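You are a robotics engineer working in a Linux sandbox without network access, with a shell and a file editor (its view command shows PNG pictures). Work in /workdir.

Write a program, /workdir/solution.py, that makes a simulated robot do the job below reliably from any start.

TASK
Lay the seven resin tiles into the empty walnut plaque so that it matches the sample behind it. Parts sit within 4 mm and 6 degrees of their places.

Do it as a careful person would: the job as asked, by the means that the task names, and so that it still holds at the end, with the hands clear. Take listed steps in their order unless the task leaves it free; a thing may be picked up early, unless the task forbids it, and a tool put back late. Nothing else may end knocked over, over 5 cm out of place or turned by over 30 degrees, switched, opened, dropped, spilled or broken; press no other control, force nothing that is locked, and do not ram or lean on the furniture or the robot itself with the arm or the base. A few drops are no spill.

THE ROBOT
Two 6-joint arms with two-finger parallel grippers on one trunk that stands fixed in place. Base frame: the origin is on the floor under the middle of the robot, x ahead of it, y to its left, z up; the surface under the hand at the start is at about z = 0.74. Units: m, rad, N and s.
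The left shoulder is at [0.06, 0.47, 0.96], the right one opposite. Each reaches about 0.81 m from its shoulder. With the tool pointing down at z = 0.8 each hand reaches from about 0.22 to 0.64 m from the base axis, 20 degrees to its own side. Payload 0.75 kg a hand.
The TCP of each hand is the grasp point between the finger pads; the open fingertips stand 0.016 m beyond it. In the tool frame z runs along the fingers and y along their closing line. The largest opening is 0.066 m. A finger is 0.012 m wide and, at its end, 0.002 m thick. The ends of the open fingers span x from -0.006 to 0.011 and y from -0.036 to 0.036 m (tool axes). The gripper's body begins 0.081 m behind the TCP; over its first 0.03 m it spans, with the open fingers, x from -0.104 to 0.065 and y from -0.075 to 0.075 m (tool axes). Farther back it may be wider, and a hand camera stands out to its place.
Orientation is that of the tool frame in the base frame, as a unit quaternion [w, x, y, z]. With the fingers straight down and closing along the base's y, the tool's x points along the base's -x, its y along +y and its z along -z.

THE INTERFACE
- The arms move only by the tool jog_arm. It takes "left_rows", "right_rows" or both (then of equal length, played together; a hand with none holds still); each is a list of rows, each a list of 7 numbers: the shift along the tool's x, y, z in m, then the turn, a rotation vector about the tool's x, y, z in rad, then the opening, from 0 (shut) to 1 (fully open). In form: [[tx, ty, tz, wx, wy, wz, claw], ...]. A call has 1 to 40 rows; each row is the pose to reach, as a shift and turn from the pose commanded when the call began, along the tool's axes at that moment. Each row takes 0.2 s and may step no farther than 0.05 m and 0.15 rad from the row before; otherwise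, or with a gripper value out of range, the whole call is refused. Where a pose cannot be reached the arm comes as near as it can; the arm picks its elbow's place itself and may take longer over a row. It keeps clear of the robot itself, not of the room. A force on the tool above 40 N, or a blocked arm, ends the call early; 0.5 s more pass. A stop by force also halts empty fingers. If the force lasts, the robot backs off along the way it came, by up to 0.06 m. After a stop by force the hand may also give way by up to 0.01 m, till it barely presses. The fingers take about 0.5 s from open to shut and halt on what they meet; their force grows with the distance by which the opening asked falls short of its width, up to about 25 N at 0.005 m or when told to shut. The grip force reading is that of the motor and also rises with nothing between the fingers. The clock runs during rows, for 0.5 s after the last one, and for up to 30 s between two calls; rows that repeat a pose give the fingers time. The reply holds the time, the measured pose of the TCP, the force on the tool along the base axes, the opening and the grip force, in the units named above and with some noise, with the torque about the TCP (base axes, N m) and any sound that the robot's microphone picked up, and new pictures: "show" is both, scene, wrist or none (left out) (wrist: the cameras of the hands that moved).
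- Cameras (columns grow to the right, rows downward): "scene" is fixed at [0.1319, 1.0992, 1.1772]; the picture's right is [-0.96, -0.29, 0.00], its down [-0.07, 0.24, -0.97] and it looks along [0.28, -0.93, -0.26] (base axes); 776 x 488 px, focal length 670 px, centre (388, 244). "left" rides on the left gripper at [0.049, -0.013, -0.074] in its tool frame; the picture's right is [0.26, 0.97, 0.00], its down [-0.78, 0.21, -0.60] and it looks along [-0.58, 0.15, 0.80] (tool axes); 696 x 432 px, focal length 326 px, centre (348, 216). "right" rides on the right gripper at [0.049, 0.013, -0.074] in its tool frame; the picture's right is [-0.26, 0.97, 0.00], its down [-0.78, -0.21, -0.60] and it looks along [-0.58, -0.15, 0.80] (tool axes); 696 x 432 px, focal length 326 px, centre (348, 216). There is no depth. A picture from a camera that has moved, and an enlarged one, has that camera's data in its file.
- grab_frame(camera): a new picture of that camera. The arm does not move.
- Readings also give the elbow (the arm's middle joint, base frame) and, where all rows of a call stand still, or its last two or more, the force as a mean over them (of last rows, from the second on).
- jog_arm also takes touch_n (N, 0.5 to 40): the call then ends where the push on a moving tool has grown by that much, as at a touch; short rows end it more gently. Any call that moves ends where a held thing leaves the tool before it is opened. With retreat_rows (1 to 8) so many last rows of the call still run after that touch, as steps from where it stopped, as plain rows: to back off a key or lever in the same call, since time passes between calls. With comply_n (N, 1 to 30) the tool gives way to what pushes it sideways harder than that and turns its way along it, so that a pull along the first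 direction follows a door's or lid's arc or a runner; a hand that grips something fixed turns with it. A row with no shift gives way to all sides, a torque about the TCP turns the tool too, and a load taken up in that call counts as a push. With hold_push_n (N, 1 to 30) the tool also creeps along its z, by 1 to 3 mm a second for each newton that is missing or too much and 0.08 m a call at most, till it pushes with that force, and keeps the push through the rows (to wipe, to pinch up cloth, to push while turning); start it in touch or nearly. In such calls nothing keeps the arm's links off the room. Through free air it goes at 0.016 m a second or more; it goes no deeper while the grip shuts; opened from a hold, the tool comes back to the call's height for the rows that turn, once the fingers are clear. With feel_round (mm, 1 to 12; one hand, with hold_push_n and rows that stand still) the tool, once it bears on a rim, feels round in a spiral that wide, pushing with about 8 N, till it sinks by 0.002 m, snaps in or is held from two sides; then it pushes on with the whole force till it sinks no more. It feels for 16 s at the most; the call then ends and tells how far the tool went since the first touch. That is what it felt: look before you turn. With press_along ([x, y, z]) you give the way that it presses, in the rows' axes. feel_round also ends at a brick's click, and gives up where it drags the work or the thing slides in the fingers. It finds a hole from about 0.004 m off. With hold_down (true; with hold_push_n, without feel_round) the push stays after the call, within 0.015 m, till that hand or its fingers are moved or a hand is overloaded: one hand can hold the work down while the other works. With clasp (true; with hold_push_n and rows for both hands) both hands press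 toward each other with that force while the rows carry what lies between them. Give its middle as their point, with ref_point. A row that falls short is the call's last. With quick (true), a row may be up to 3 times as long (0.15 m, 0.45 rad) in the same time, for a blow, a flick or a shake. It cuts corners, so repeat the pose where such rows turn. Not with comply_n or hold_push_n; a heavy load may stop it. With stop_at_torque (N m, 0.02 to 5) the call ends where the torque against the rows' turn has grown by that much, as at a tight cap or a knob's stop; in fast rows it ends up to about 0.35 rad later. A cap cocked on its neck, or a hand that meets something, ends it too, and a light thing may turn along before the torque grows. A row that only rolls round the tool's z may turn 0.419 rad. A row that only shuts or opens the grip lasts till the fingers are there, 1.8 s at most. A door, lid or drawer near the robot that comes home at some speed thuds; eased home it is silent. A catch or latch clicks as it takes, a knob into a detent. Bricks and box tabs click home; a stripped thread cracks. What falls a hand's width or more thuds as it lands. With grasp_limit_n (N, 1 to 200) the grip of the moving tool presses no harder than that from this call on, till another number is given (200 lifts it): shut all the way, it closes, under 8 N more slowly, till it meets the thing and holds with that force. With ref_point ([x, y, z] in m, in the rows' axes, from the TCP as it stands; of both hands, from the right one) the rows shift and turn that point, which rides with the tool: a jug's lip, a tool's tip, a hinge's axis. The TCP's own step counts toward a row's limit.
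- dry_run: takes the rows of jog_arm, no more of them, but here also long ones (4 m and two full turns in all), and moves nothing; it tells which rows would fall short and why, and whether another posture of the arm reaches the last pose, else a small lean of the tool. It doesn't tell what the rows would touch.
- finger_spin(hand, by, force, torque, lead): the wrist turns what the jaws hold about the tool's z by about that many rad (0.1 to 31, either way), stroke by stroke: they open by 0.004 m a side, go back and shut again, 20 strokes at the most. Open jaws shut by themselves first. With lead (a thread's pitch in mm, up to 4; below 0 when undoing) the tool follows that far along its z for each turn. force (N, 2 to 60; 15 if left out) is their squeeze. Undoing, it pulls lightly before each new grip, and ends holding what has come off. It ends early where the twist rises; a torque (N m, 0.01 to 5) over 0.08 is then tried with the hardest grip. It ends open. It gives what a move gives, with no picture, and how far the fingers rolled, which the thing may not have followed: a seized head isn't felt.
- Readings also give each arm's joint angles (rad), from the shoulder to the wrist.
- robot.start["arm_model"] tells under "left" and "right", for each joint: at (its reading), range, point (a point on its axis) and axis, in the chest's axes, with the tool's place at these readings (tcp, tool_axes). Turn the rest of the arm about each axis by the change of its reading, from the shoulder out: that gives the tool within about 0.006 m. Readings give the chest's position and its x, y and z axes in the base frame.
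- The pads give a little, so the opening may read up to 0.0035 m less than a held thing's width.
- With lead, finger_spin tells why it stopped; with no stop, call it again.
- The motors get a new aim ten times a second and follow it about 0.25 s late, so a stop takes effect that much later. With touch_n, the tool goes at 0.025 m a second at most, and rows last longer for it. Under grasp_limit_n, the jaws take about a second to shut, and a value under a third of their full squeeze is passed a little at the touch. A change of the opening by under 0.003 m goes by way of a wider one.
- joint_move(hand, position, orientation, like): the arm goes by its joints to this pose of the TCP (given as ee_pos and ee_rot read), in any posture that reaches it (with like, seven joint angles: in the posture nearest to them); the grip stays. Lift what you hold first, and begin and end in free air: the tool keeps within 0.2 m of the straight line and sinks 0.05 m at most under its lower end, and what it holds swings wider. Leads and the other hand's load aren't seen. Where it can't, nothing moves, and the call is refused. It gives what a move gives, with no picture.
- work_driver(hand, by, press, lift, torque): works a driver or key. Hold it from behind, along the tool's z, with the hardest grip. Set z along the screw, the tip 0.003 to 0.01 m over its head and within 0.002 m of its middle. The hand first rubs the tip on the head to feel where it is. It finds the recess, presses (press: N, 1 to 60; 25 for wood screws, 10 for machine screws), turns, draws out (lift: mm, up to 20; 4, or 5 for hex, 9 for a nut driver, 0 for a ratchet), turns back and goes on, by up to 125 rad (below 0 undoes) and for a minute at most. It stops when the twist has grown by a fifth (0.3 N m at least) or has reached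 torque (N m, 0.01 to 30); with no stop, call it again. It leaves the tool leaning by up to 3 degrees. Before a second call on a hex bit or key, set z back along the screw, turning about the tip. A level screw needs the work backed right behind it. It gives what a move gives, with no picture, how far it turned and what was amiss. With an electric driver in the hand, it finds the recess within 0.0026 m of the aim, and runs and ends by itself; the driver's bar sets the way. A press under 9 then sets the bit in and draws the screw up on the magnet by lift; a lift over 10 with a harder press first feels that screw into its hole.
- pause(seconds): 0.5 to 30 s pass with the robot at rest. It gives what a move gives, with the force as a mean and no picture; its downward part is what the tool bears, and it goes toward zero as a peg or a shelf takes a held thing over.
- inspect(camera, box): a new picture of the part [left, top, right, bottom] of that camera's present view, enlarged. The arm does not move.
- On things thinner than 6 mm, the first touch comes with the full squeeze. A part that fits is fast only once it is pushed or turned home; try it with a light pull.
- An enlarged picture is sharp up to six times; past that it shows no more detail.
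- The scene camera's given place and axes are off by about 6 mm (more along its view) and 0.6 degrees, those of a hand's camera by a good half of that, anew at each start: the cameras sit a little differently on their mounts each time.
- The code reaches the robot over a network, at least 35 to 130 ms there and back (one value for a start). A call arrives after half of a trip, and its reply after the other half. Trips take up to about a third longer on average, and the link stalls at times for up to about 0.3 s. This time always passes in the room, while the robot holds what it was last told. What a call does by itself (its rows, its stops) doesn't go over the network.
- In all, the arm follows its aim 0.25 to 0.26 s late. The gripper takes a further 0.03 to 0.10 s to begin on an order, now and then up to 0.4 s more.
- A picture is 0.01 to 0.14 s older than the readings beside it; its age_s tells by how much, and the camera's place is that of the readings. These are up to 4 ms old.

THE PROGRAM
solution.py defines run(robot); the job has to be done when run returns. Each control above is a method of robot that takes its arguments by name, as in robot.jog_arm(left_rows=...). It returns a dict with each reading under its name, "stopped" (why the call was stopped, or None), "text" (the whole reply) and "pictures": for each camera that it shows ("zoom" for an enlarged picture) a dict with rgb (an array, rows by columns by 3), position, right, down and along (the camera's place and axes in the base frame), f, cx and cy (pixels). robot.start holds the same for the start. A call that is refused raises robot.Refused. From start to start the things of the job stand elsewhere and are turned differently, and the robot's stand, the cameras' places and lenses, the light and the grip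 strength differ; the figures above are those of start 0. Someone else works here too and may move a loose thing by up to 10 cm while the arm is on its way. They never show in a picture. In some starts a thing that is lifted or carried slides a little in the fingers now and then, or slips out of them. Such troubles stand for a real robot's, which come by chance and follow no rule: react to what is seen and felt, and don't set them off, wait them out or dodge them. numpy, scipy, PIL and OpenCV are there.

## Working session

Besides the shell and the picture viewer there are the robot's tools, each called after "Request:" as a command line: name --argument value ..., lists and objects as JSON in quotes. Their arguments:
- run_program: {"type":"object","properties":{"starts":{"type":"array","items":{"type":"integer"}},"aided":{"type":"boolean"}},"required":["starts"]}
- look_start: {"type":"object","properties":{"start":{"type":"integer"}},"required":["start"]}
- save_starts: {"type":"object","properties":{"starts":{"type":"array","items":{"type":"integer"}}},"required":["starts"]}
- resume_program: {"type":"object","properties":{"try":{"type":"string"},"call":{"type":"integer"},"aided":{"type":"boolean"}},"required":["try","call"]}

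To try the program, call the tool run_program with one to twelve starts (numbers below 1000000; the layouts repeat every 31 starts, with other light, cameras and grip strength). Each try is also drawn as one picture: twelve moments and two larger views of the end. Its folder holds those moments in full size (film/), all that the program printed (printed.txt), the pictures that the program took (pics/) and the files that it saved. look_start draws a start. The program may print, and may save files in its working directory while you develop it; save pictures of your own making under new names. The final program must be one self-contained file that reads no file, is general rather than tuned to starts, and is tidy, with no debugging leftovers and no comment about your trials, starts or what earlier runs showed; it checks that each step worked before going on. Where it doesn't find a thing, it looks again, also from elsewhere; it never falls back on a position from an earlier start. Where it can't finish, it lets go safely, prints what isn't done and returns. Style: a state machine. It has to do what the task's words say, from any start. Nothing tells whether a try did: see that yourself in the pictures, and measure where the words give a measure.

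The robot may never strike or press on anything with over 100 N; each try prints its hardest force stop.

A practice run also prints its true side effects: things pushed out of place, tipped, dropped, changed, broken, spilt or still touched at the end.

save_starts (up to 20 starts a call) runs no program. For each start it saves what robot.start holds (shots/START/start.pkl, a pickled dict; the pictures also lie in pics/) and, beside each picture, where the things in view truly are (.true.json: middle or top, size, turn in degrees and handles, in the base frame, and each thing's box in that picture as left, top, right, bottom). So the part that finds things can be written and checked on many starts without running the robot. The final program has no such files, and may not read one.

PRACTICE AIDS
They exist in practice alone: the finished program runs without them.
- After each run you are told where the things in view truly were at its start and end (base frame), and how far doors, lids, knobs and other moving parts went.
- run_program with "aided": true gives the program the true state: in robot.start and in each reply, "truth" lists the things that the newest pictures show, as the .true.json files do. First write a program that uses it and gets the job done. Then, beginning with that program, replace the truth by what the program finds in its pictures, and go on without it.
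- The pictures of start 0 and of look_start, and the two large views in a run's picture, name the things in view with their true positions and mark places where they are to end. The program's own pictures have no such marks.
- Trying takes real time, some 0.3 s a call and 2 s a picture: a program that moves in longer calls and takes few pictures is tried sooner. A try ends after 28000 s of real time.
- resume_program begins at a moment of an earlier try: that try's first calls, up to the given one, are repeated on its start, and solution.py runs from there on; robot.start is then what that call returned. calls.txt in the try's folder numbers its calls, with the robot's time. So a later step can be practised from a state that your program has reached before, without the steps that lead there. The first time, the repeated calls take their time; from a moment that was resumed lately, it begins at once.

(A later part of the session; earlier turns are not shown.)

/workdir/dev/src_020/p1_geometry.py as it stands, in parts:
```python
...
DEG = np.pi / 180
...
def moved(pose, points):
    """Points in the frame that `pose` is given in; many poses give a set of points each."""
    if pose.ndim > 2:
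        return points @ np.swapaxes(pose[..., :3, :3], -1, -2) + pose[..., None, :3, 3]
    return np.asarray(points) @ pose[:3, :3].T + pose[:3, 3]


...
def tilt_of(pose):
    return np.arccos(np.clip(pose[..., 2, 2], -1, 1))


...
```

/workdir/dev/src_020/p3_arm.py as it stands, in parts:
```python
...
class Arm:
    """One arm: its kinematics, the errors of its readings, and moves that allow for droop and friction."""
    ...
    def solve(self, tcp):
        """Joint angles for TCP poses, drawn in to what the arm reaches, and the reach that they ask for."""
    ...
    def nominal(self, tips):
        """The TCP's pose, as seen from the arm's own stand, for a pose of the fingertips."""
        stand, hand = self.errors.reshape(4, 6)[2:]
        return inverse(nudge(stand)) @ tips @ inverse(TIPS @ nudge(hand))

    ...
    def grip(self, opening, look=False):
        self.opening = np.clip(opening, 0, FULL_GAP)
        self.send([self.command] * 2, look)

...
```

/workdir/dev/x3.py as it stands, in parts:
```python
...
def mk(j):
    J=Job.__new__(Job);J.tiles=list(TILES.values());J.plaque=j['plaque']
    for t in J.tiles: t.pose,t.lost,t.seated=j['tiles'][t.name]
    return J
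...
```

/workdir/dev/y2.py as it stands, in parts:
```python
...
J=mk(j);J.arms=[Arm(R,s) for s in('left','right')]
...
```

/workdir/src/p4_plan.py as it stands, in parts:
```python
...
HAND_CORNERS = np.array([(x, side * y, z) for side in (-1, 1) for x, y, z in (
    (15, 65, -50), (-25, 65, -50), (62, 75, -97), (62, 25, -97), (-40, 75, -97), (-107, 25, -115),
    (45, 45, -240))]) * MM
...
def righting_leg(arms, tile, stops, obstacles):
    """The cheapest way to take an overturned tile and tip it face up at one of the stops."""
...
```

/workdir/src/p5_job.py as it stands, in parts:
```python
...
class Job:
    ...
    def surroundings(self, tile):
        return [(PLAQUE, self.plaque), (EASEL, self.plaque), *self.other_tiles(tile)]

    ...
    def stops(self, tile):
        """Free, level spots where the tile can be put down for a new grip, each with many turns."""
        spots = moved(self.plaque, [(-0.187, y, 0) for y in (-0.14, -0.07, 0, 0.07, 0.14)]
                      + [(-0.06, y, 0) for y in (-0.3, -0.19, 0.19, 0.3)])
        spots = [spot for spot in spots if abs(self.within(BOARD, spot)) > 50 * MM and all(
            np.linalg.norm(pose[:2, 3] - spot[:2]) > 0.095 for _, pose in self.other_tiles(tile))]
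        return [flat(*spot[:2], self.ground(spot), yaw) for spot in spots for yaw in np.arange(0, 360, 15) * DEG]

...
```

View /tmp/a.png

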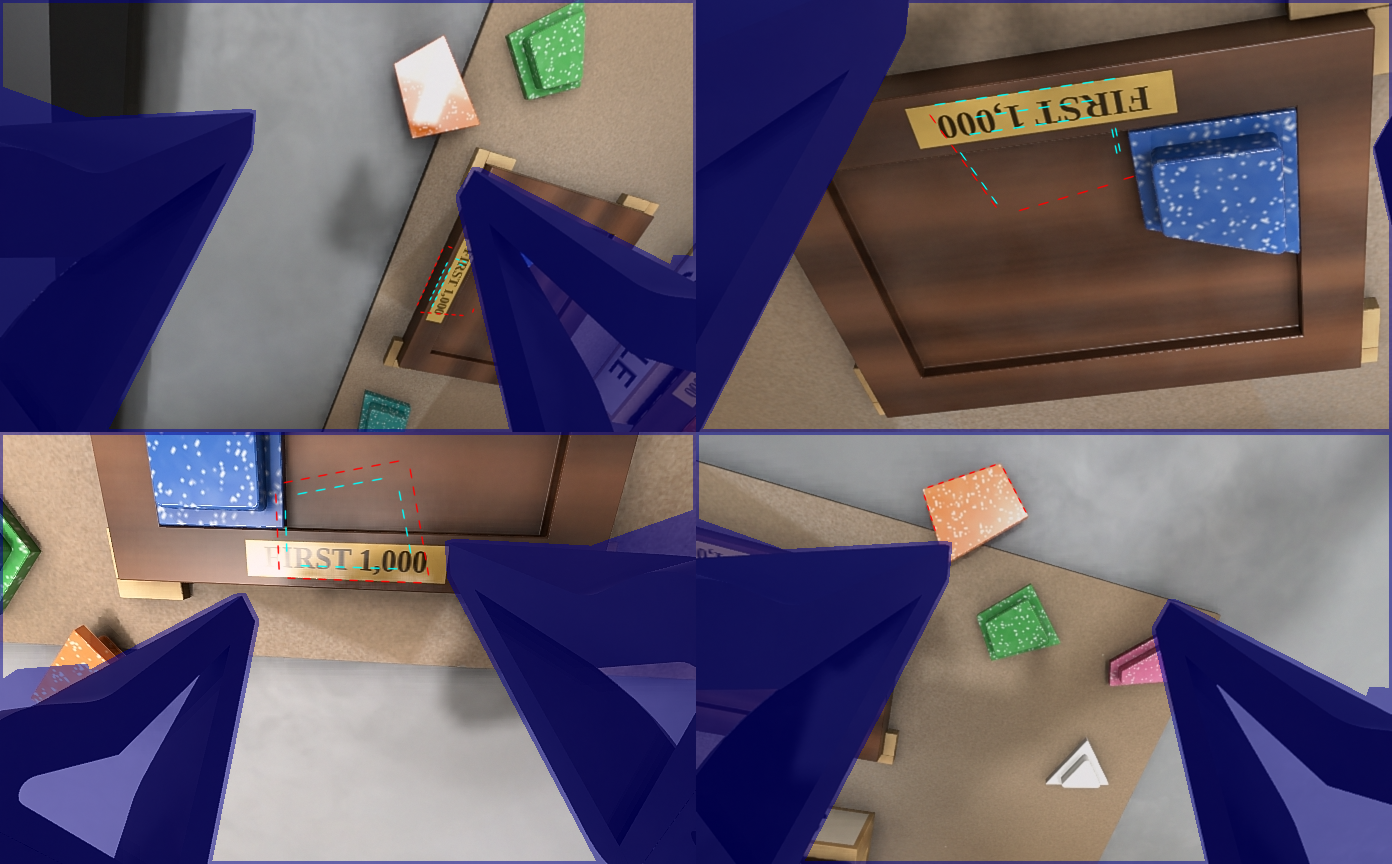

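```bash
cd /workdir/dev; cat y2.py; cat > z6.py <<'E'
from x5 import *
class R: pass
for run,I in (('021_start8',80),('021_start20',102),('021_start27',98)):
    L=rec(run);J=mk(L[I]['job'][0]);r=R();r.start=L[0];J.arms=[Arm(r,s) for s in('left','right')];t=TILES['orange'];o=J.surroundings(t)
    leg=righting_leg(J.arms,t,J.stops(t),o)
    print(run,len(t.righting_grips),leg and (round(leg.cost,1),round(tilt_of(leg.grip.stance)/DEG),round(tilt_of(leg.grip.pose)/DEG),V6(leg.target)))
    if len(sys.argv)>1:
      for g in t.righting_grips:
        tips=t.pose@g.pose
        print(round(g.width*1e3),round(g.cost,1),tips[:3,2],moved(tips,HAND_CORNERS)[:,[0,2]].min(0),*[(a.solve(a.nominal(tips))[0][3:],round(float(a.solve(a.nominal(tips))[1]),2)) for a in J.arms])
E
python z6.py v
```

```text
from x3 import *
import time,collections
L=rec('018_start124')
class R: start=L[0]
j=[j for d in L for j in d.get('job',[]) if j['state']=='plan'][0]
J=mk(j);J.arms=[Arm(R,s) for s in('left','right')]
rng=np.random.default_rng(0)
for t in J.tiles:
    print(t.name,sorted({(round(g.width*1e3,1)) for g in t.grips}),[(round(g.width*1e3,1),round(g.cost,1),round((g.stance@g.pose)[2,3]*1e3),round(moved(g.stance@g.pose,HAND_CORNERS)[:,2].min()*1e3)) for g in t.righting_grips[::3] if g.width>.02])
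for t in J.tiles:
    p0=t.pose
    for kind in('down','side'):
        ok=0;viol=[];t0=time.time();ws=collections.Counter();bad=[]
        for n in range(16):
            while 1:
                s=np.array([rng.uniform(.32,.62),rng.uniform(-.38,.33),0])
                if J.within(PLAQUE_OUTLINE,s)<-.04 and all(np.linalg.norm(p[:2,3]-s[:2])>.07 for _,p in J.other_tiles(t)): break
            t.pose=flat(*s[:2],J.ground(s),rng.uniform(0,7))@(t.overturned[-1] if kind=='down' else t.overturned[1+2*rng.integers(len(t.sides))])
            leg=righting_leg(J.arms,t,J.stops(t),J.surroundings(t))
            if not leg: bad.append(s[:2].round(2).tolist());continue
            ok+=1;ws[round(leg.grip.width*1e3)]+=1
            a,b=[raised(p,.85-p[2,3]) for p in(t.pose@leg.grip.pose,leg.target@leg.grip.pose)]
            ps=leg.arm.line(a,b,.03);q=leg.arm.solve(leg.arm.nominal(ps))[0]
            viol.append(abs(q-np.clip(q,JOINT_LOW,JOINT_HIGH)).max())
        print(t.name,kind,ok,dict(ws),np.sort(viol)[-5:],round((time.time()-t0)/16,1),bad)
    t.pose=p0
021_start8 76 None
46 6.6 [-0.52  0.46 -0.72] [0.34 0.76] (array([-0.13,  2.11, -0.2 ]), 0.68) (array([0.77, 1.47, 1.35]), 0.6)
46 4.9 [-0.63  0.55 -0.56] [0.36 0.73] (array([-0.17,  2.26, -0.21]), 0.71) (array([0.97, 1.52, 1.26]), 0.61)
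46 4.1 [-0.7   0.61 -0.37] [0.36 0.7 ] (array([-0.22,  2.4 , -0.23]), 0.74) (array([1.16, 1.59, 1.18]), 0.62)
46 6.3 [ 0.49 -0.42 -0.77] [0.25 0.77] (array([1.93, 0.2 , 0.98]), 0.4) (array([-0.64,  1.64, -1.15]), 0.64)
46 4.6 [ 0.6  -0.51 -0.62] [0.23 0.74] (array([2.59, 0.49, 0.31]), 0.38) (array([-0.82,  1.72, -1.1 ]), 0.66)
46 4.1 [ 0.68 -0.59 -0.44] [0.2  0.71] (array([2.72, 0.82, 0.15]), 0.37) (array([-0.98,  1.8 , -1.07]), 0.67)
46 6.8 [ 0.4  -0.5  -0.77] [0.26 0.77] (array([2.85, 0.11, 0.25]), 0.4) (array([-0.59,  1.74, -1.03]), 0.67)
46 5.1 [ 0.49 -0.61 -0.62] [0.24 0.74] (array([3.05, 0.47, 0.05]), 0.37) (array([-0.75,  1.83, -1.  ]), 0.68)
46 4.1 [ 0.56 -0.7  -0.44] [0.22 0.71] (array([3.07, 0.82, 0.02]), 0.36) (array([-0.91,  1.92, -0.99]), 0.7)
46 6.3 [-0.44  0.54 -0.72] [0.33 0.76] (array([-0.02,  2.12, -0.03]), 0.68) (array([0.83, 1.22, 1.33]), 0.58)
46 4.6 [-0.52  0.65 -0.56] [0.35 0.73] (array([-0.03,  2.27, -0.04]), 0.71) (array([1.04, 1.29, 1.2 ]), 0.58)
46 4.1 [-0.58  0.72 -0.37] [0.35 0.7 ] (array([-0.04,  2.41, -0.04]), 0.74) (array([1.23, 1.39, 1.12]), 0.59)
16 10.7 [-0.99 -0.12  0.02] [0.42 0.67] (array([-1.14,  2.27,  0.61]), 0.7) (array([1.05, 2.35, 2.41]), 0.79)
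16 7.4 [-1.    0.08  0.03] [0.42 0.67] (array([-1.  ,  2.39,  0.71]), 0.73) (array([1.19, 2.22, 2.5 ]), 0.76)
16 5.6 [-0.96  0.29  0.03] [0.42 0.67] (array([-0.84,  2.5 ,  0.84]), 0.75) (array([1.31, 2.08, 2.56]), 0.72)
16 4.5 [-0.88  0.48  0.04] [0.41 0.67] (array([-0.62,  2.59,  1.02]), 0.77) (array([1.41, 1.93, 2.61]), 0.69)
16 4.2 [-0.76  0.65  0.04] [0.39 0.67] (array([-0.34,  2.65,  1.27]), 0.78) (array([1.51, 1.76, 2.63]), 0.64)
16 4.2 [-0.6   0.8   0.04] [0.36 0.67] (array([-0.02,  2.68,  1.56]), 0.78) (array([1.61, 1.58, 2.64]), 0.6)
16 4.4 [-0.42  0.9   0.04] [0.33 0.67] (array([0.31, 2.66, 1.85]), 0.77) (array([1.76, 1.44, 2.34]), 0.56)
16 4.7 [-0.23  0.97  0.03] [0.3  0.67] (array([0.59, 2.6 , 2.1 ]), 0.76) (array([1.98, 1.34, 2.13]), 0.52)
16 10.7 [-0.02  1.    0.03] [0.32 0.67] (array([ 0.82,  2.51, -0.85]), 0.75) (array([ 2.25,  1.28, -1.17]), 0.49)
16 7.4 [-0.23  0.97  0.03] [0.34 0.67] (array([ 0.6 ,  2.6 , -1.03]), 0.77) (array([ 1.97,  1.34, -0.99]), 0.53)
16 5.6 [-0.42  0.9   0.04] [0.36 0.67] (array([ 0.32,  2.66, -1.28]), 0.78) (array([ 1.75,  1.44, -0.77]), 0.57)
16 4.5 [-0.6   0.8   0.04] [0.39 0.67] (array([-0.  ,  2.68, -1.57]), 0.78) (array([ 1.61,  1.59, -0.5 ]), 0.61)
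16 4.2 [-0.76  0.65  0.04] [0.4  0.67] (array([-0.32,  2.66, -1.86]), 0.77) (array([ 1.51,  1.76, -0.51]), 0.65)
16 4.2 [-0.88  0.48  0.04] [0.41 0.67] (array([-0.6 ,  2.6 , -2.11]), 0.76) (array([ 1.41,  1.92, -0.54]), 0.69)
16 4.4 [-0.96  0.29  0.03] [0.42 0.67] (array([-0.83,  2.51, -2.29]), 0.75) (array([ 1.31,  2.08, -0.58]), 0.73)
16 4.7 [-1.    0.08  0.03] [0.43 0.67] (array([-1.  ,  2.4 , -2.43]), 0.72) (array([ 1.19,  2.22, -0.64]), 0.76)
16 11.6 [-0.12  0.99  0.03] [0.28 0.67] (array([0.7 , 2.56, 2.2 ]), 0.76) (array([2.12, 1.31, 2.03]), 0.5)
16 7.4 [0.08 1.   0.03] [0.26 0.67] (array([0.9 , 2.46, 2.36]), 0.74) (array([2.42, 1.28, 1.87]), 0.47)
16 5.6 [0.29 0.96 0.02] [0.24 0.67] (array([1.05, 2.34, 2.48]), 0.71) (array([2.74, 1.28, 1.73]), 0.45)
16 4.5 [0.48 0.88 0.01] [0.23 0.67] (array([1.18, 2.21, 2.56]), 0.68) (array([3.08, 1.28, 1.63]), 0.44)
16 4.2 [0.65 0.76 0.01] [0.22 0.67] (array([1.28, 2.07, 2.62]), 0.65) (array([-2.87,  1.26,  1.52]), 0.45)
16 4.2 [ 0.8  0.6 -0. ] [0.21 0.67] (array([1.38, 1.92, 2.66]), 0.61) (array([-2.53,  1.25,  1.39]), 0.46)
16 4.4 [ 0.91  0.43 -0.01] [0.18 0.67] (array([1.42, 1.72, 2.43]), 0.57) (array([-2.22,  1.25,  1.22]), 0.49)
16 5.0 [ 0.97  0.23 -0.02] [0.15 0.67] (array([1.55, 1.56, 2.24]), 0.53) (array([-1.93,  1.3 ,  1.02]), 0.52)
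16 11.6 [ 1.    0.02 -0.02] [0.13 0.68] (array([ 1.74,  1.45, -1.05]), 0.49) (array([-1.71,  1.4 , -2.31]), 0.56)
16 7.4 [ 0.97  0.23 -0.02] [0.13 0.67] (array([ 1.55,  1.56, -0.87]), 0.53) (array([-1.94,  1.3 , -2.1 ]), 0.52)
16 5.6 [ 0.91  0.43 -0.01] [0.14 0.67] (array([ 1.43,  1.72, -0.68]), 0.57) (array([-2.23,  1.26, -1.9 ]), 0.48)
16 4.5 [ 0.8  0.6 -0. ] [0.16 0.67] (array([ 1.38,  1.92, -0.48]), 0.61) (array([-2.55,  1.25, -1.74]), 0.46)
16 4.2 [0.65 0.76 0.01] [0.18 0.67] (array([ 1.29,  2.07, -0.52]), 0.65) (array([-2.88,  1.27, -1.61]), 0.45)
16 4.2 [0.48 0.88 0.01] [0.22 0.67] (array([ 1.18,  2.21, -0.58]), 0.69) (array([ 3.06,  1.28, -1.51]), 0.44)
16 4.4 [0.29 0.96 0.02] [0.26 0.67] (array([ 1.06,  2.34, -0.66]), 0.72) (array([ 2.72,  1.28, -1.4 ]), 0.45)
16 5.0 [0.08 1.   0.03] [0.3  0.67] (array([ 0.91,  2.46, -0.78]), 0.74) (array([ 2.4 ,  1.28, -1.26]), 0.48)
16 10.7 [ 0.99 -0.15 -0.03] [0.13 0.68] (array([1.95, 1.41, 1.93]), 0.45) (array([-1.56,  1.53,  0.53]), 0.6)
16 7.4 [ 0.94 -0.35 -0.03] [0.13 0.68] (array([2.23, 1.39, 1.77]), 0.42) (array([-1.46,  1.7 ,  0.5 ]), 0.64)
16 5.6 [ 0.84 -0.54 -0.04] [0.15 0.68] (array([2.55, 1.42, 1.66]), 0.39) (array([-1.37,  1.87,  0.52]), 0.68)
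16 4.5 [ 0.71 -0.7  -0.04] [0.17 0.68] (array([2.89, 1.45, 1.59]), 0.37) (array([-1.27,  2.02,  0.56]), 0.72)
16 4.2 [ 0.55 -0.83 -0.04] [0.2  0.68] (array([-3.03,  1.46,  1.56]), 0.37) (array([-1.16,  2.17,  0.61]), 0.75)
16 4.2 [ 0.37 -0.93 -0.04] [0.24 0.68] (array([-2.69,  1.43,  1.51]), 0.38) (array([-1.03,  2.3 ,  0.69]), 0.79)
16 4.4 [ 0.16 -0.99 -0.03] [0.29 0.68] (array([-2.36,  1.4 ,  1.41]), 0.41) (array([-0.88,  2.42,  0.8 ]), 0.81)
16 4.7 [-0.04 -1.   -0.03] [0.32 0.68] (array([-2.06,  1.39,  1.27]), 0.44) (array([-0.68,  2.52,  0.95]), 0.83)
16 10.7 [-0.25 -0.97 -0.02] [0.3  0.67] (array([-1.81,  1.44, -2.02]), 0.47) (array([-0.42,  2.6 , -1.98]), 0.84)
16 7.4 [-0.04 -1.   -0.03] [0.27 0.68] (array([-2.07,  1.4 , -1.86]), 0.43) (array([-0.67,  2.52, -2.19]), 0.83)
16 5.6 [ 0.16 -0.99 -0.03] [0.25 0.68] (array([-2.37,  1.4 , -1.72]), 0.4) (array([-0.87,  2.42, -2.34]), 0.81)
16 4.5 [ 0.37 -0.93 -0.04] [0.23 0.68] (array([-2.7 ,  1.44, -1.63]), 0.38) (array([-1.03,  2.3 , -2.45]), 0.78)
16 4.2 [ 0.55 -0.83 -0.04] [0.22 0.68] (array([-3.05,  1.46, -1.58]), 0.37) (array([-1.16,  2.17, -2.53]), 0.75)
16 4.2 [ 0.71 -0.7  -0.04] [0.22 0.68] (array([ 2.87,  1.45, -1.54]), 0.38) (array([-1.27,  2.03, -2.58]), 0.72)
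16 4.4 [ 0.84 -0.54 -0.04] [0.2  0.68] (array([ 2.53,  1.41, -1.47]), 0.39) (array([-1.37,  1.87, -2.62]), 0.68)
16 4.7 [ 0.94 -0.35 -0.03] [0.17 0.68] (array([ 2.22,  1.38, -1.35]), 0.42) (array([-1.46,  1.71, -2.64]), 0.63)
16 11.6 [-0.05 -1.   -0.03] [0.32 0.68] (array([-2.05,  1.39,  1.25]), 0.44) (array([-0.68,  2.52,  0.95]), 0.83)
16 7.4 [-0.26 -0.97 -0.02] [0.34 0.68] (array([-1.79,  1.44,  1.09]), 0.48) (array([-0.43,  2.6 ,  1.16]), 0.84)
16 5.6 [-0.45 -0.89 -0.02] [0.37 0.67] (array([-1.59,  1.54,  0.91]), 0.52) (array([-0.13,  2.64,  1.42]), 0.85)
16 4.5 [-0.63 -0.78 -0.01] [0.39 0.67] (array([-1.45,  1.69,  0.73]), 0.56) (array([0.19, 2.64, 1.7 ]), 0.85)
16 4.2 [-0.78 -0.63  0.  ] [0.41 0.67] (array([-1.4 ,  1.88,  0.48]), 0.6) (array([0.49, 2.6 , 1.97]), 0.84)
16 4.2 [-0.89 -0.45  0.01] [0.41 0.67] (array([-1.31,  2.04,  0.51]), 0.64) (array([0.75, 2.52, 2.17]), 0.83)
16 4.4 [-0.97 -0.26  0.02] [0.42 0.67] (array([-1.21,  2.18,  0.57]), 0.68) (array([0.94, 2.42, 2.33]), 0.81)
16 5.0 [-1.   -0.05  0.02] [0.43 0.67] (array([-1.09,  2.31,  0.64]), 0.71) (array([1.1 , 2.3 , 2.44]), 0.78)
16 11.6 [-0.99  0.16  0.03] [0.42 0.67] (array([-0.94,  2.44, -2.39]), 0.73) (array([ 1.24,  2.17, -0.62]), 0.75)
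16 7.4 [-1.   -0.05  0.02] [0.43 0.67] (array([-1.09,  2.32, -2.49]), 0.71) (array([ 1.11,  2.3 , -0.69]), 0.78)
16 5.6 [-0.97 -0.26  0.02] [0.42 0.67] (array([-1.21,  2.19, -2.57]), 0.67) (array([ 0.95,  2.42, -0.81]), 0.81)
16 4.5 [-0.89 -0.45  0.01] [0.41 0.67] (array([-1.31,  2.04, -2.63]), 0.64) (array([ 0.76,  2.52, -0.96]), 0.83)
16 4.2 [-0.78 -0.63  0.  ] [0.4  0.67] (array([-1.39,  1.88, -2.65]), 0.6) (array([ 0.51,  2.6 , -1.17]), 0.84)
16 4.2 [-0.63 -0.78 -0.01] [0.37 0.67] (array([-1.44,  1.69, -2.38]), 0.56) (array([ 0.21,  2.64, -1.42]), 0.85)
16 4.4 [-0.45 -0.89 -0.02] [0.33 0.67] (array([-1.59,  1.54, -2.21]), 0.52) (array([-0.12,  2.64, -1.71]), 0.85)
16 5.0 [-0.26 -0.97 -0.02] [0.3  0.67] (array([-1.8 ,  1.44, -2.04]), 0.48) (array([-0.42,  2.6 , -1.97]), 0.84)
021_start20 76 None
46 6.6 [-0.36  0.45 -0.82] [0.33 0.78] (array([ 0.05,  1.91, -0.02]), 0.59) (array([0.62, 1.29, 1.55]), 0.65)
46 4.9 [-0.47  0.56 -0.68] [0.35 0.75] (array([ 0.05,  2.16, -0.01]), 0.63) (array([0.85, 1.31, 1.42]), 0.65)
46 4.1 [-0.57  0.64 -0.51] [0.36 0.72] (array([ 0.05,  2.31, -0.01]), 0.66) (array([1.07, 1.35, 1.29]), 0.66)
46 6.3 [ 0.55 -0.52 -0.66] [0.25 0.75] (array([3.08, 0.54, 0.1 ]), 0.31) (array([-0.75,  1.75, -1.  ]), 0.75)
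46 4.6 [ 0.62 -0.61 -0.49] [0.22 0.72] (array([3.12, 0.91, 0.07]), 0.3) (array([-0.91,  1.85, -0.97]), 0.77)
46 4.1 [ 0.67 -0.68 -0.29] [0.21 0.69] (array([-3.13,  1.27,  0.06]), 0.3) (array([-1.06,  1.94, -0.96]), 0.79)
46 6.8 [ 0.45 -0.59 -0.66] [0.26 0.75] (array([-2.84,  0.52, -0.02]), 0.32) (array([-0.69,  1.84, -0.86]), 0.78)
46 5.1 [ 0.51 -0.7  -0.5 ] [0.24 0.72] (array([-2.85,  0.89,  0.04]), 0.3) (array([-0.83,  1.94, -0.86]), 0.8)
46 4.1 [ 0.54 -0.78 -0.3 ] [0.23 0.69] (array([-2.83,  1.23,  0.07]), 0.3) (array([-0.97,  2.05, -0.86]), 0.82)
46 6.3 [-0.27  0.52 -0.81] [0.32 0.78] (array([0.15, 1.89, 0.11]), 0.59) (array([0.62, 1.17, 1.69]), 0.63)
46 4.6 [-0.36  0.65 -0.67] [0.33 0.75] (array([0.18, 2.16, 0.13]), 0.62) (array([0.87, 1.16, 1.52]), 0.63)
46 4.1 [-0.44  0.74 -0.5 ] [0.35 0.72] (array([0.21, 2.31, 0.14]), 0.65) (array([1.11, 1.19, 1.35]), 0.63)
16 10.7 [-0.99 -0.02 -0.12] [0.43 0.69] (array([-0.86,  2.36,  0.86]), 0.66) (array([1.07, 2.17, 2.55]), 0.84)
16 7.4 [-0.97  0.18 -0.13] [0.43 0.69] (array([-0.68,  2.45,  0.98]), 0.68) (array([1.18, 2.02, 2.6 ]), 0.8)
16 5.6 [-0.91  0.38 -0.13] [0.42 0.69] (array([-0.47,  2.52,  1.13]), 0.69) (array([1.28, 1.86, 2.64]), 0.76)
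16 4.5 [-0.81  0.57 -0.13] [0.41 0.69] (array([-0.23,  2.57,  1.32]), 0.7) (array([1.37, 1.69, 2.65]), 0.72)
16 4.2 [-0.68  0.73 -0.12] [0.39 0.69] (array([0.03, 2.59, 1.54]), 0.71) (array([1.47, 1.51, 2.65]), 0.68)
16 4.2 [-0.51  0.85 -0.1 ] [0.36 0.69] (array([0.3 , 2.57, 1.76]), 0.7) (array([1.57, 1.32, 2.63]), 0.64)
16 4.4 [-0.32  0.94 -0.09] [0.32 0.68] (array([0.55, 2.53, 1.96]), 0.69) (array([1.72, 1.12, 2.54]), 0.6)
16 4.7 [-0.12  0.99 -0.06] [0.3  0.68] (array([0.77, 2.46, 2.13]), 0.68) (array([2.05, 1.01, 2.18]), 0.56)
16 10.7 [ 0.09  1.   -0.04] [0.31 0.67] (array([ 0.96,  2.37, -0.88]), 0.66) (array([ 2.39,  0.95, -1.23]), 0.54)
16 7.4 [-0.12  0.99 -0.06] [0.33 0.68] (array([ 0.78,  2.46, -1.  ]), 0.68) (array([ 2.03,  1.  , -0.93]), 0.57)
16 5.6 [-0.32  0.94 -0.09] [0.35 0.68] (array([ 0.57,  2.53, -1.17]), 0.69) (array([ 1.7 ,  1.12, -0.56]), 0.6)
16 4.5 [-0.51  0.85 -0.1 ] [0.38 0.68] (array([ 0.32,  2.57, -1.36]), 0.7) (array([ 1.57,  1.32, -0.51]), 0.64)
16 4.2 [-0.68  0.73 -0.12] [0.4  0.69] (array([ 0.05,  2.59, -1.58]), 0.71) (array([ 1.47,  1.51, -0.49]), 0.68)
16 4.2 [-0.81  0.57 -0.13] [0.41 0.69] (array([-0.22,  2.57, -1.8 ]), 0.7) (array([ 1.37,  1.69, -0.49]), 0.73)
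16 4.4 [-0.91  0.38 -0.13] [0.42 0.69] (array([-0.46,  2.52, -2.  ]), 0.69) (array([ 1.28,  1.86, -0.5 ]), 0.77)
16 4.7 [-0.97  0.18 -0.13] [0.43 0.69] (array([-0.67,  2.45, -2.16]), 0.68) (array([ 1.18,  2.02, -0.54]), 0.81)
16 11.6 [-0.02  1.   -0.05] [0.28 0.68] (array([0.86, 2.42, 2.19]), 0.67) (array([2.23, 0.98, 2.02]), 0.55)
16 7.4 [ 0.19  0.98 -0.02] [0.26 0.68] (array([1.03, 2.33, 2.31]), 0.64) (array([2.6 , 0.96, 1.76]), 0.53)
16 5.6 [0.39 0.92 0.01] [0.24 0.67] (array([1.17, 2.22, 2.39]), 0.62) (array([2.98, 0.97, 1.53]), 0.52)
16 4.5 [0.57 0.82 0.03] [0.23 0.67] (array([1.23, 2.06, 2.3 ]), 0.59) (array([-2.94,  1.  ,  1.33]), 0.52)
16 4.2 [0.72 0.69 0.06] [0.23 0.67] (array([1.29, 1.89, 2.15]), 0.55) (array([-2.6 ,  1.03,  1.12]), 0.54)
16 4.2 [0.85 0.52 0.08] [0.2  0.67] (array([1.41, 1.77, 2.02]), 0.52) (array([-2.28,  1.09,  0.89]), 0.57)
16 4.4 [0.94 0.33 0.1 ] [0.17 0.66] (array([1.58, 1.68, 1.89]), 0.48) (array([-1.98,  1.15,  0.56]), 0.6)
16 5.0 [0.98 0.13 0.12] [0.15 0.66] (array([1.78, 1.64, 1.75]), 0.44) (array([-1.84,  1.36,  0.51]), 0.64)
16 11.6 [ 0.99 -0.08  0.13] [0.15 0.66] (array([ 2.01,  1.65, -1.49]), 0.41) (array([-1.73,  1.55, -2.64]), 0.68)
16 7.4 [0.98 0.13 0.12] [0.14 0.66] (array([ 1.77,  1.64, -1.37]), 0.45) (array([-1.84,  1.35, -2.63]), 0.63)
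16 5.6 [0.94 0.33 0.1 ] [0.14 0.66] (array([ 1.58,  1.68, -1.24]), 0.48) (array([-2.  ,  1.17, -2.52]), 0.6)
16 4.5 [0.85 0.52 0.08] [0.15 0.66] (array([ 1.42,  1.77, -1.1 ]), 0.52) (array([-2.29,  1.1 , -2.23]), 0.56)
16 4.2 [0.72 0.69 0.06] [0.18 0.67] (array([ 1.3 ,  1.89, -0.97]), 0.56) (array([-2.61,  1.04, -2.01]), 0.54)
16 4.2 [0.57 0.82 0.03] [0.21 0.67] (array([ 1.25,  2.06, -0.8 ]), 0.59) (array([-2.96,  1.  , -1.81]), 0.52)
16 4.4 [0.39 0.92 0.01] [0.25 0.67] (array([ 1.18,  2.21, -0.75]), 0.62) (array([ 2.96,  0.97, -1.6 ]), 0.52)
16 5.0 [ 0.19  0.98 -0.02] [0.29 0.67] (array([ 1.04,  2.32, -0.83]), 0.65) (array([ 2.59,  0.95, -1.37]), 0.53)
16 10.7 [ 0.96 -0.25  0.13] [0.14 0.66] (array([2.24, 1.71, 1.55]), 0.38) (array([-1.65,  1.7 ,  0.51]), 0.72)
16 7.4 [ 0.89 -0.44  0.13] [0.15 0.66] (array([2.56, 1.79, 1.53]), 0.36) (array([-1.55,  1.87,  0.53]), 0.76)
16 5.6 [ 0.78 -0.62  0.13] [0.17 0.66] (array([2.94, 1.86, 1.58]), 0.34) (array([-1.45,  2.03,  0.57]), 0.8)
16 4.5 [ 0.63 -0.77  0.12] [0.2  0.66] (array([-2.94,  1.84,  1.67]), 0.34) (array([-1.33,  2.18,  0.63]), 0.84)
16 4.2 [ 0.46 -0.88  0.1 ] [0.23 0.66] (array([-2.57,  1.75,  1.71]), 0.35) (array([-1.19,  2.31,  0.71]), 0.87)
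16 4.2 [ 0.26 -0.96  0.08] [0.28 0.66] (array([-2.25,  1.64,  1.67]), 0.37) (array([-1.03,  2.44,  0.83]), 0.89)
16 4.4 [ 0.06 -1.    0.05] [0.31 0.67] (array([-1.97,  1.57,  1.56]), 0.4) (array([-0.82,  2.54,  1.  ]), 0.91)
16 4.7 [-0.15 -0.99  0.03] [0.33 0.67] (array([-1.73,  1.55,  1.42]), 0.44) (array([-0.55,  2.61,  1.22]), 0.93)
16 10.7 [-0.35 -0.94 -0.  ] [0.33 0.67] (array([-1.52,  1.59, -1.85]), 0.47) (array([-0.21,  2.65, -1.63]), 0.93)
16 7.4 [-0.15 -0.99  0.03] [0.3  0.67] (array([-1.73,  1.56, -1.7 ]), 0.43) (array([-0.54,  2.62, -1.91]), 0.92)
16 5.6 [ 0.06 -1.    0.05] [0.27 0.67] (array([-1.98,  1.58, -1.56]), 0.4) (array([-0.81,  2.54, -2.13]), 0.91)
16 4.5 [ 0.26 -0.96  0.08] [0.25 0.67] (array([-2.26,  1.65, -1.46]), 0.37) (array([-1.02,  2.44, -2.3 ]), 0.89)
16 4.2 [ 0.46 -0.88  0.1 ] [0.24 0.67] (array([-2.59,  1.76, -1.42]), 0.35) (array([-1.19,  2.32, -2.42]), 0.86)
16 4.2 [ 0.63 -0.77  0.12] [0.23 0.66] (array([-2.96,  1.85, -1.47]), 0.34) (array([-1.33,  2.18, -2.51]), 0.83)
16 4.4 [ 0.78 -0.62  0.13] [0.22 0.66] (array([ 2.92,  1.85, -1.56]), 0.35) (array([-1.44,  2.03, -2.57]), 0.8)
16 4.7 [ 0.89 -0.44  0.13] [0.19 0.66] (array([ 2.55,  1.78, -1.61]), 0.36) (array([-1.55,  1.87, -2.61]), 0.76)
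16 11.6 [-0.16 -0.99  0.03] [0.34 0.67] (array([-1.72,  1.55,  1.41]), 0.44) (array([-0.54,  2.62,  1.23]), 0.93)
16 7.4 [-0.36 -0.93 -0.  ] [0.36 0.67] (array([-1.51,  1.6 ,  1.26]), 0.48) (array([-0.22,  2.65,  1.51]), 0.93)
16 5.6 [-0.54 -0.84 -0.03] [0.38 0.67] (array([-1.35,  1.69,  1.11]), 0.51) (array([0.11, 2.64, 1.8 ]), 0.93)
16 4.5 [-0.7  -0.71 -0.06] [0.41 0.68] (array([-1.22,  1.83,  0.97]), 0.55) (array([0.42, 2.59, 2.06]), 0.92)
16 4.2 [-0.83 -0.55 -0.08] [0.42 0.68] (array([-1.14,  2.  ,  0.82]), 0.59) (array([0.66, 2.5 , 2.26]), 0.91)
16 4.2 [-0.93 -0.36 -0.1 ] [0.42 0.68] (array([-1.09,  2.18,  0.73]), 0.62) (array([0.84, 2.39, 2.41]), 0.89)
16 4.4 [-0.98 -0.16 -0.12] [0.43 0.69] (array([-0.95,  2.29,  0.8 ]), 0.64) (array([0.99, 2.26, 2.51]), 0.86)
16 5.0 [-0.99  0.05 -0.13] [0.43 0.69] (array([-0.8 ,  2.39,  0.9 ]), 0.67) (array([1.11, 2.12, 2.57]), 0.83)
16 11.6 [-0.96  0.25 -0.13] [0.43 0.69] (array([-0.6 ,  2.48, -2.1 ]), 0.68) (array([ 1.22,  1.96, -0.52]), 0.8)
16 7.4 [-0.99  0.05 -0.13] [0.43 0.69] (array([-0.79,  2.4 , -2.24]), 0.66) (array([ 1.11,  2.11, -0.57]), 0.83)
16 5.6 [-0.98 -0.16 -0.12] [0.43 0.69] (array([-0.94,  2.3 , -2.34]), 0.64) (array([ 0.99,  2.26, -0.63]), 0.87)
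16 4.5 [-0.93 -0.36 -0.1 ] [0.42 0.68] (array([-1.08,  2.19, -2.41]), 0.61) (array([ 0.85,  2.38, -0.73]), 0.89)
16 4.2 [-0.83 -0.55 -0.08] [0.41 0.68] (array([-1.13,  2.  , -2.29]), 0.58) (array([ 0.66,  2.5 , -0.87]), 0.91)
16 4.2 [-0.7  -0.71 -0.06] [0.39 0.68] (array([-1.21,  1.82, -2.14]), 0.55) (array([ 0.43,  2.58, -1.07]), 0.93)
16 4.4 [-0.54 -0.84 -0.03] [0.36 0.68] (array([-1.34,  1.69, -2.01]), 0.51) (array([ 0.13,  2.64, -1.33]), 0.93)
16 5.0 [-0.36 -0.93 -0.  ] [0.33 0.67] (array([-1.51,  1.6 , -1.87]), 0.47) (array([-0.21,  2.65, -1.62]), 0.93)
021_start27 76 None
46 6.6 [-0.57  0.36 -0.74] [0.36 0.76] (array([-0.25,  2.06, -0.78]), 0.7) (array([0.71, 1.53, 0.77]), 0.59)
46 4.9 [-0.72  0.35 -0.6 ] [0.38 0.73] (array([-0.39,  2.16, -0.82]), 0.72) (array([0.84, 1.73, 0.77]), 0.62)
46 4.1 [-0.84  0.33 -0.42] [0.39 0.7 ] (array([-0.54,  2.26, -0.87]), 0.74) (array([0.97, 1.86, 0.74]), 0.65)
46 6.3 [ 0.72  0.02 -0.69] [0.22 0.75] (array([1.08, 0.9 , 1.52]), 0.5) (array([-1.09,  0.87, -0.79]), 0.5)
46 4.6 [ 0.84 -0.06 -0.54] [0.19 0.72] (array([1.41, 0.93, 1.2 ]), 0.48) (array([-1.25,  1.06, -0.64]), 0.51)
46 4.1 [ 0.92 -0.13 -0.36] [0.16 0.69] (array([1.68, 1.05, 0.94]), 0.47) (array([-1.36,  1.26, -0.58]), 0.53)
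46 6.8 [ 0.69 -0.09 -0.72] [0.22 0.76] (array([1.13, 0.74, 1.6 ]), 0.48) (array([-0.93,  1.01, -0.82]), 0.53)
46 5.1 [ 0.8  -0.19 -0.57] [0.19 0.73] (array([1.56, 0.77, 1.18]), 0.46) (array([-1.07,  1.2 , -0.72]), 0.54)
46 4.1 [ 0.87 -0.27 -0.4 ] [0.16 0.7 ] (array([1.89, 0.91, 0.86]), 0.44) (array([-1.19,  1.39, -0.69]), 0.56)
46 6.3 [-0.53  0.46 -0.71] [0.35 0.75] (array([-0.17,  2.12, -0.63]), 0.71) (array([0.8 , 1.36, 0.78]), 0.57)
46 4.6 [-0.68  0.48 -0.56] [0.37 0.73] (array([-0.29,  2.24, -0.67]), 0.73) (array([0.93, 1.61, 0.83]), 0.6)
46 4.1 [-0.79  0.48 -0.38] [0.38 0.7 ] (array([-0.42,  2.35, -0.73]), 0.75) (array([1.07, 1.76, 0.81]), 0.62)
16 10.7 [-0.82 -0.53 -0.22] [0.4  0.69] (array([-1.21,  1.82,  0.33]), 0.63) (array([0.47, 2.45, 1.86]), 0.78)
16 7.4 [-0.92 -0.35 -0.19] [0.41 0.69] (array([-1.14,  1.99,  0.36]), 0.67) (array([0.69, 2.39, 2.01]), 0.77)
16 5.6 [-0.98 -0.15 -0.14] [0.41 0.68] (array([-1.07,  2.14,  0.4 ]), 0.71) (array([0.88, 2.31, 2.13]), 0.75)
16 4.5 [-0.99  0.05 -0.09] [0.42 0.68] (array([-0.98,  2.29,  0.46]), 0.74) (array([1.06, 2.22, 2.22]), 0.73)
16 4.2 [-0.97  0.25 -0.04] [0.41 0.67] (array([-0.87,  2.42,  0.55]), 0.77) (array([1.21, 2.11, 2.29]), 0.7)
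16 4.2 [-0.9   0.44  0.02] [0.4  0.67] (array([-0.72,  2.55,  0.67]), 0.79) (array([1.35, 1.99, 2.33]), 0.67)
16 4.4 [-0.79  0.61  0.08] [0.39 0.66] (array([-0.51,  2.65,  0.87]), 0.8) (array([1.49, 1.87, 2.36]), 0.63)
16 4.7 [-0.65  0.75  0.13] [0.37 0.66] (array([-0.21,  2.73,  1.14]), 0.81) (array([1.62, 1.73, 2.33]), 0.6)
16 10.7 [-0.47  0.86  0.18] [0.36 0.65] (array([ 0.19,  2.76, -1.62]), 0.81) (array([ 1.77,  1.63, -1.03]), 0.57)
16 7.4 [-0.65  0.75  0.13] [0.38 0.65] (array([-0.19,  2.73, -1.98]), 0.81) (array([ 1.63,  1.72, -0.76]), 0.6)
16 5.6 [-0.79  0.61  0.08] [0.4  0.66] (array([-0.5 ,  2.66, -2.27]), 0.8) (array([ 1.49,  1.86, -0.77]), 0.64)
16 4.5 [-0.9   0.44  0.02] [0.41 0.66] (array([-0.72,  2.55, -2.46]), 0.78) (array([ 1.36,  1.99, -0.8 ]), 0.67)
16 4.2 [-0.97  0.25 -0.04] [0.41 0.67] (array([-0.87,  2.43, -2.59]), 0.76) (array([ 1.21,  2.11, -0.85]), 0.7)
16 4.2 [-0.99  0.05 -0.09] [0.42 0.67] (array([-0.98,  2.29, -2.68]), 0.73) (array([ 1.06,  2.22, -0.92]), 0.73)
16 4.4 [-0.98 -0.15 -0.14] [0.41 0.68] (array([-1.07,  2.15, -2.74]), 0.7) (array([ 0.89,  2.31, -1.01]), 0.75)
16 4.7 [-0.92 -0.35 -0.19] [0.4  0.69] (array([-1.14,  1.99, -2.78]), 0.66) (array([ 0.7 ,  2.39, -1.13]), 0.77)
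16 11.6 [-0.56  0.81  0.15] [0.35 0.65] (array([-0.04,  2.75,  1.31]), 0.81) (array([1.68, 1.68, 2.17]), 0.58)
16 7.4 [-0.38  0.9   0.2 ] [0.31 0.65] (array([0.36, 2.76, 1.69]), 0.81) (array([1.86, 1.61, 1.98]), 0.54)
16 5.6 [-0.18  0.96  0.23] [0.29 0.65] (array([0.73, 2.71, 2.04]), 0.8) (array([2.09, 1.58, 1.83]), 0.51)
16 4.5 [0.03 0.97 0.26] [0.26 0.65] (array([1.01, 2.62, 2.29]), 0.79) (array([2.35, 1.6 , 1.72]), 0.48)
16 4.2 [0.23 0.93 0.27] [0.24 0.64] (array([1.2 , 2.5 , 2.47]), 0.76) (array([2.65, 1.63, 1.65]), 0.46)
16 4.2 [0.43 0.86 0.27] [0.22 0.64] (array([1.35, 2.37, 2.59]), 0.74) (array([2.97, 1.66, 1.63]), 0.45)
16 4.4 [0.61 0.75 0.26] [0.22 0.64] (array([1.46, 2.22, 2.68]), 0.7) (array([-2.99,  1.64,  1.62]), 0.45)
16 5.0 [0.76 0.61 0.24] [0.21 0.64] (array([1.55, 2.06, 2.75]), 0.67) (array([-2.66,  1.6 ,  1.59]), 0.46)
16 11.6 [0.87 0.44 0.21] [0.14 0.65] (array([ 1.62,  1.89, -0.35]), 0.63) (array([-2.38,  1.55, -1.61]), 0.47)
16 7.4 [0.76 0.61 0.24] [0.16 0.65] (array([ 1.55,  2.06, -0.4 ]), 0.67) (array([-2.68,  1.61, -1.54]), 0.46)
16 5.6 [0.61 0.75 0.26] [0.19 0.65] (array([ 1.46,  2.22, -0.46]), 0.71) (array([-3.  ,  1.65, -1.52]), 0.45)
16 4.5 [0.43 0.86 0.27] [0.22 0.64] (array([ 1.35,  2.36, -0.55]), 0.74) (array([ 2.95,  1.65, -1.51]), 0.45)
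16 4.2 [0.23 0.93 0.27] [0.27 0.64] (array([ 1.21,  2.5 , -0.67]), 0.77) (array([ 2.64,  1.62, -1.48]), 0.46)
16 4.2 [0.03 0.97 0.26] [0.3  0.64] (array([ 1.02,  2.61, -0.84]), 0.79) (array([ 2.34,  1.59, -1.41]), 0.49)
16 4.4 [-0.18  0.96  0.23] [0.32 0.65] (array([ 0.75,  2.71, -1.09]), 0.8) (array([ 2.08,  1.57, -1.29]), 0.51)
16 5.0 [-0.38  0.9   0.2 ] [0.34 0.65] (array([ 0.38,  2.76, -1.43]), 0.81) (array([ 1.86,  1.6 , -1.14]), 0.55)
16 10.7 [0.94 0.29 0.17] [0.15 0.65] (array([1.65, 1.75, 2.68]), 0.59) (array([-2.14,  1.51,  1.41]), 0.5)
16 7.4 [0.99 0.09 0.13] [0.13 0.65] (array([1.74, 1.6 , 2.47]), 0.54) (array([-1.89,  1.52,  1.26]), 0.53)
16 5.6 [ 0.99 -0.11  0.08] [0.12 0.66] (array([1.9 , 1.48, 2.3 ]), 0.5) (array([-1.68,  1.57,  1.07]), 0.56)
16 4.5 [ 0.95 -0.31  0.02] [0.13 0.66] (array([2.13, 1.39, 2.16]), 0.46) (array([-1.52,  1.69,  0.82]), 0.6)
16 4.2 [ 0.87 -0.49 -0.04] [0.14 0.67] (array([2.4 , 1.33, 2.03]), 0.42) (array([-1.39,  1.83,  0.77]), 0.63)
16 4.2 [ 0.75 -0.66 -0.09] [0.16 0.67] (array([2.72, 1.28, 1.92]), 0.4) (array([-1.26,  1.96,  0.79]), 0.67)
16 4.4 [ 0.6  -0.79 -0.14] [0.19 0.68] (array([3.06, 1.22, 1.82]), 0.39) (array([-1.12,  2.08,  0.83]), 0.7)
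16 4.7 [ 0.42 -0.89 -0.19] [0.23 0.69] (array([-2.87,  1.15,  1.71]), 0.39) (array([-0.98,  2.19,  0.89]), 0.73)
16 10.7 [ 0.22 -0.95 -0.22] [0.24 0.69] (array([-2.52,  1.1 , -1.59]), 0.4) (array([-0.81,  2.29, -2.17]), 0.75)
16 7.4 [ 0.42 -0.89 -0.19] [0.22 0.69] (array([-2.89,  1.16, -1.43]), 0.39) (array([-0.97,  2.19, -2.25]), 0.72)
16 5.6 [ 0.6  -0.79 -0.14] [0.21 0.68] (array([ 3.04,  1.22, -1.32]), 0.39) (array([-1.12,  2.08, -2.31]), 0.69)
16 4.5 [ 0.75 -0.66 -0.09] [0.21 0.68] (array([ 2.7 ,  1.27, -1.22]), 0.4) (array([-1.26,  1.96, -2.35]), 0.66)
16 4.2 [ 0.87 -0.49 -0.04] [0.18 0.67] (array([ 2.39,  1.32, -1.1 ]), 0.43) (array([-1.39,  1.83, -2.37]), 0.63)
16 4.2 [ 0.95 -0.31  0.02] [0.15 0.67] (array([ 2.12,  1.38, -0.97]), 0.46) (array([-1.52,  1.69, -2.28]), 0.59)
16 4.4 [ 0.99 -0.11  0.08] [0.13 0.66] (array([ 1.9 ,  1.48, -0.82]), 0.5) (array([-1.68,  1.57, -2.04]), 0.56)
16 4.7 [0.99 0.09 0.13] [0.12 0.66] (array([ 1.74,  1.6 , -0.65]), 0.55) (array([-1.89,  1.52, -1.86]), 0.52)
16 11.6 [ 0.41 -0.89 -0.19] [0.23 0.69] (array([-2.85,  1.15,  1.7 ]), 0.39) (array([-0.97,  2.19,  0.89]), 0.73)
16 7.4 [ 0.21 -0.95 -0.23] [0.27 0.69] (array([-2.48,  1.08,  1.53]), 0.41) (array([-0.81,  2.29,  0.97]), 0.75)
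16 5.6 [ 0.01 -0.97 -0.25] [0.3 0.7] (array([-2.11,  1.07,  1.3 ]), 0.43) (array([-0.63,  2.37,  1.08]), 0.77)
16 4.5 [-0.2  -0.94 -0.27] [0.33 0.7 ] (array([-1.78,  1.13,  1.06]), 0.47) (array([-0.42,  2.44,  1.22]), 0.78)
16 4.2 [-0.4  -0.88 -0.27] [0.35 0.7 ] (array([-1.52,  1.25,  0.83]), 0.51) (array([-0.18,  2.48,  1.38]), 0.79)
16 4.2 [-0.58 -0.77 -0.26] [0.37 0.7 ] (array([-1.33,  1.44,  0.62]), 0.55) (array([0.07, 2.49, 1.57]), 0.79)
16 4.4 [-0.74 -0.63 -0.24] [0.39 0.7 ] (array([-1.24,  1.69,  0.36]), 0.6) (array([0.32, 2.48, 1.75]), 0.79)
16 5.0 [-0.86 -0.47 -0.21] [0.4  0.69] (array([-1.18,  1.88,  0.34]), 0.64) (array([0.55, 2.43, 1.92]), 0.78)
16 11.6 [-0.94 -0.28 -0.17] [0.41 0.68] (array([-1.12,  2.05, -2.77]), 0.67) (array([ 0.77,  2.36, -1.08]), 0.77)
16 7.4 [-0.86 -0.47 -0.21] [0.4  0.69] (array([-1.18,  1.88, -2.8 ]), 0.63) (array([ 0.57,  2.43, -1.21]), 0.78)
16 5.6 [-0.74 -0.63 -0.24] [0.38 0.7 ] (array([-1.23,  1.68, -2.73]), 0.59) (array([ 0.33,  2.47, -1.38]), 0.79)
16 4.5 [-0.58 -0.77 -0.26] [0.35 0.7 ] (array([-1.34,  1.43, -2.49]), 0.55) (array([ 0.08,  2.49, -1.56]), 0.79)
16 4.2 [-0.4  -0.88 -0.27] [0.32 0.7 ] (array([-1.53,  1.25, -2.29]), 0.5) (array([-0.17,  2.48, -1.75]), 0.79)
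16 4.2 [-0.2  -0.94 -0.27] [0.29 0.7 ] (array([-1.8 ,  1.13, -2.06]), 0.46) (array([-0.41,  2.44, -1.91]), 0.78)
16 4.4 [ 0.01 -0.97 -0.25] [0.26 0.7 ] (array([-2.13,  1.07, -1.82]), 0.43) (array([-0.62,  2.37, -2.06]), 0.77)
16 5.0 [ 0.21 -0.95 -0.23] [0.24 0.7 ] (array([-2.5 ,  1.09, -1.6 ]), 0.4) (array([-0.8 ,  2.29, -2.17]), 0.75)
```

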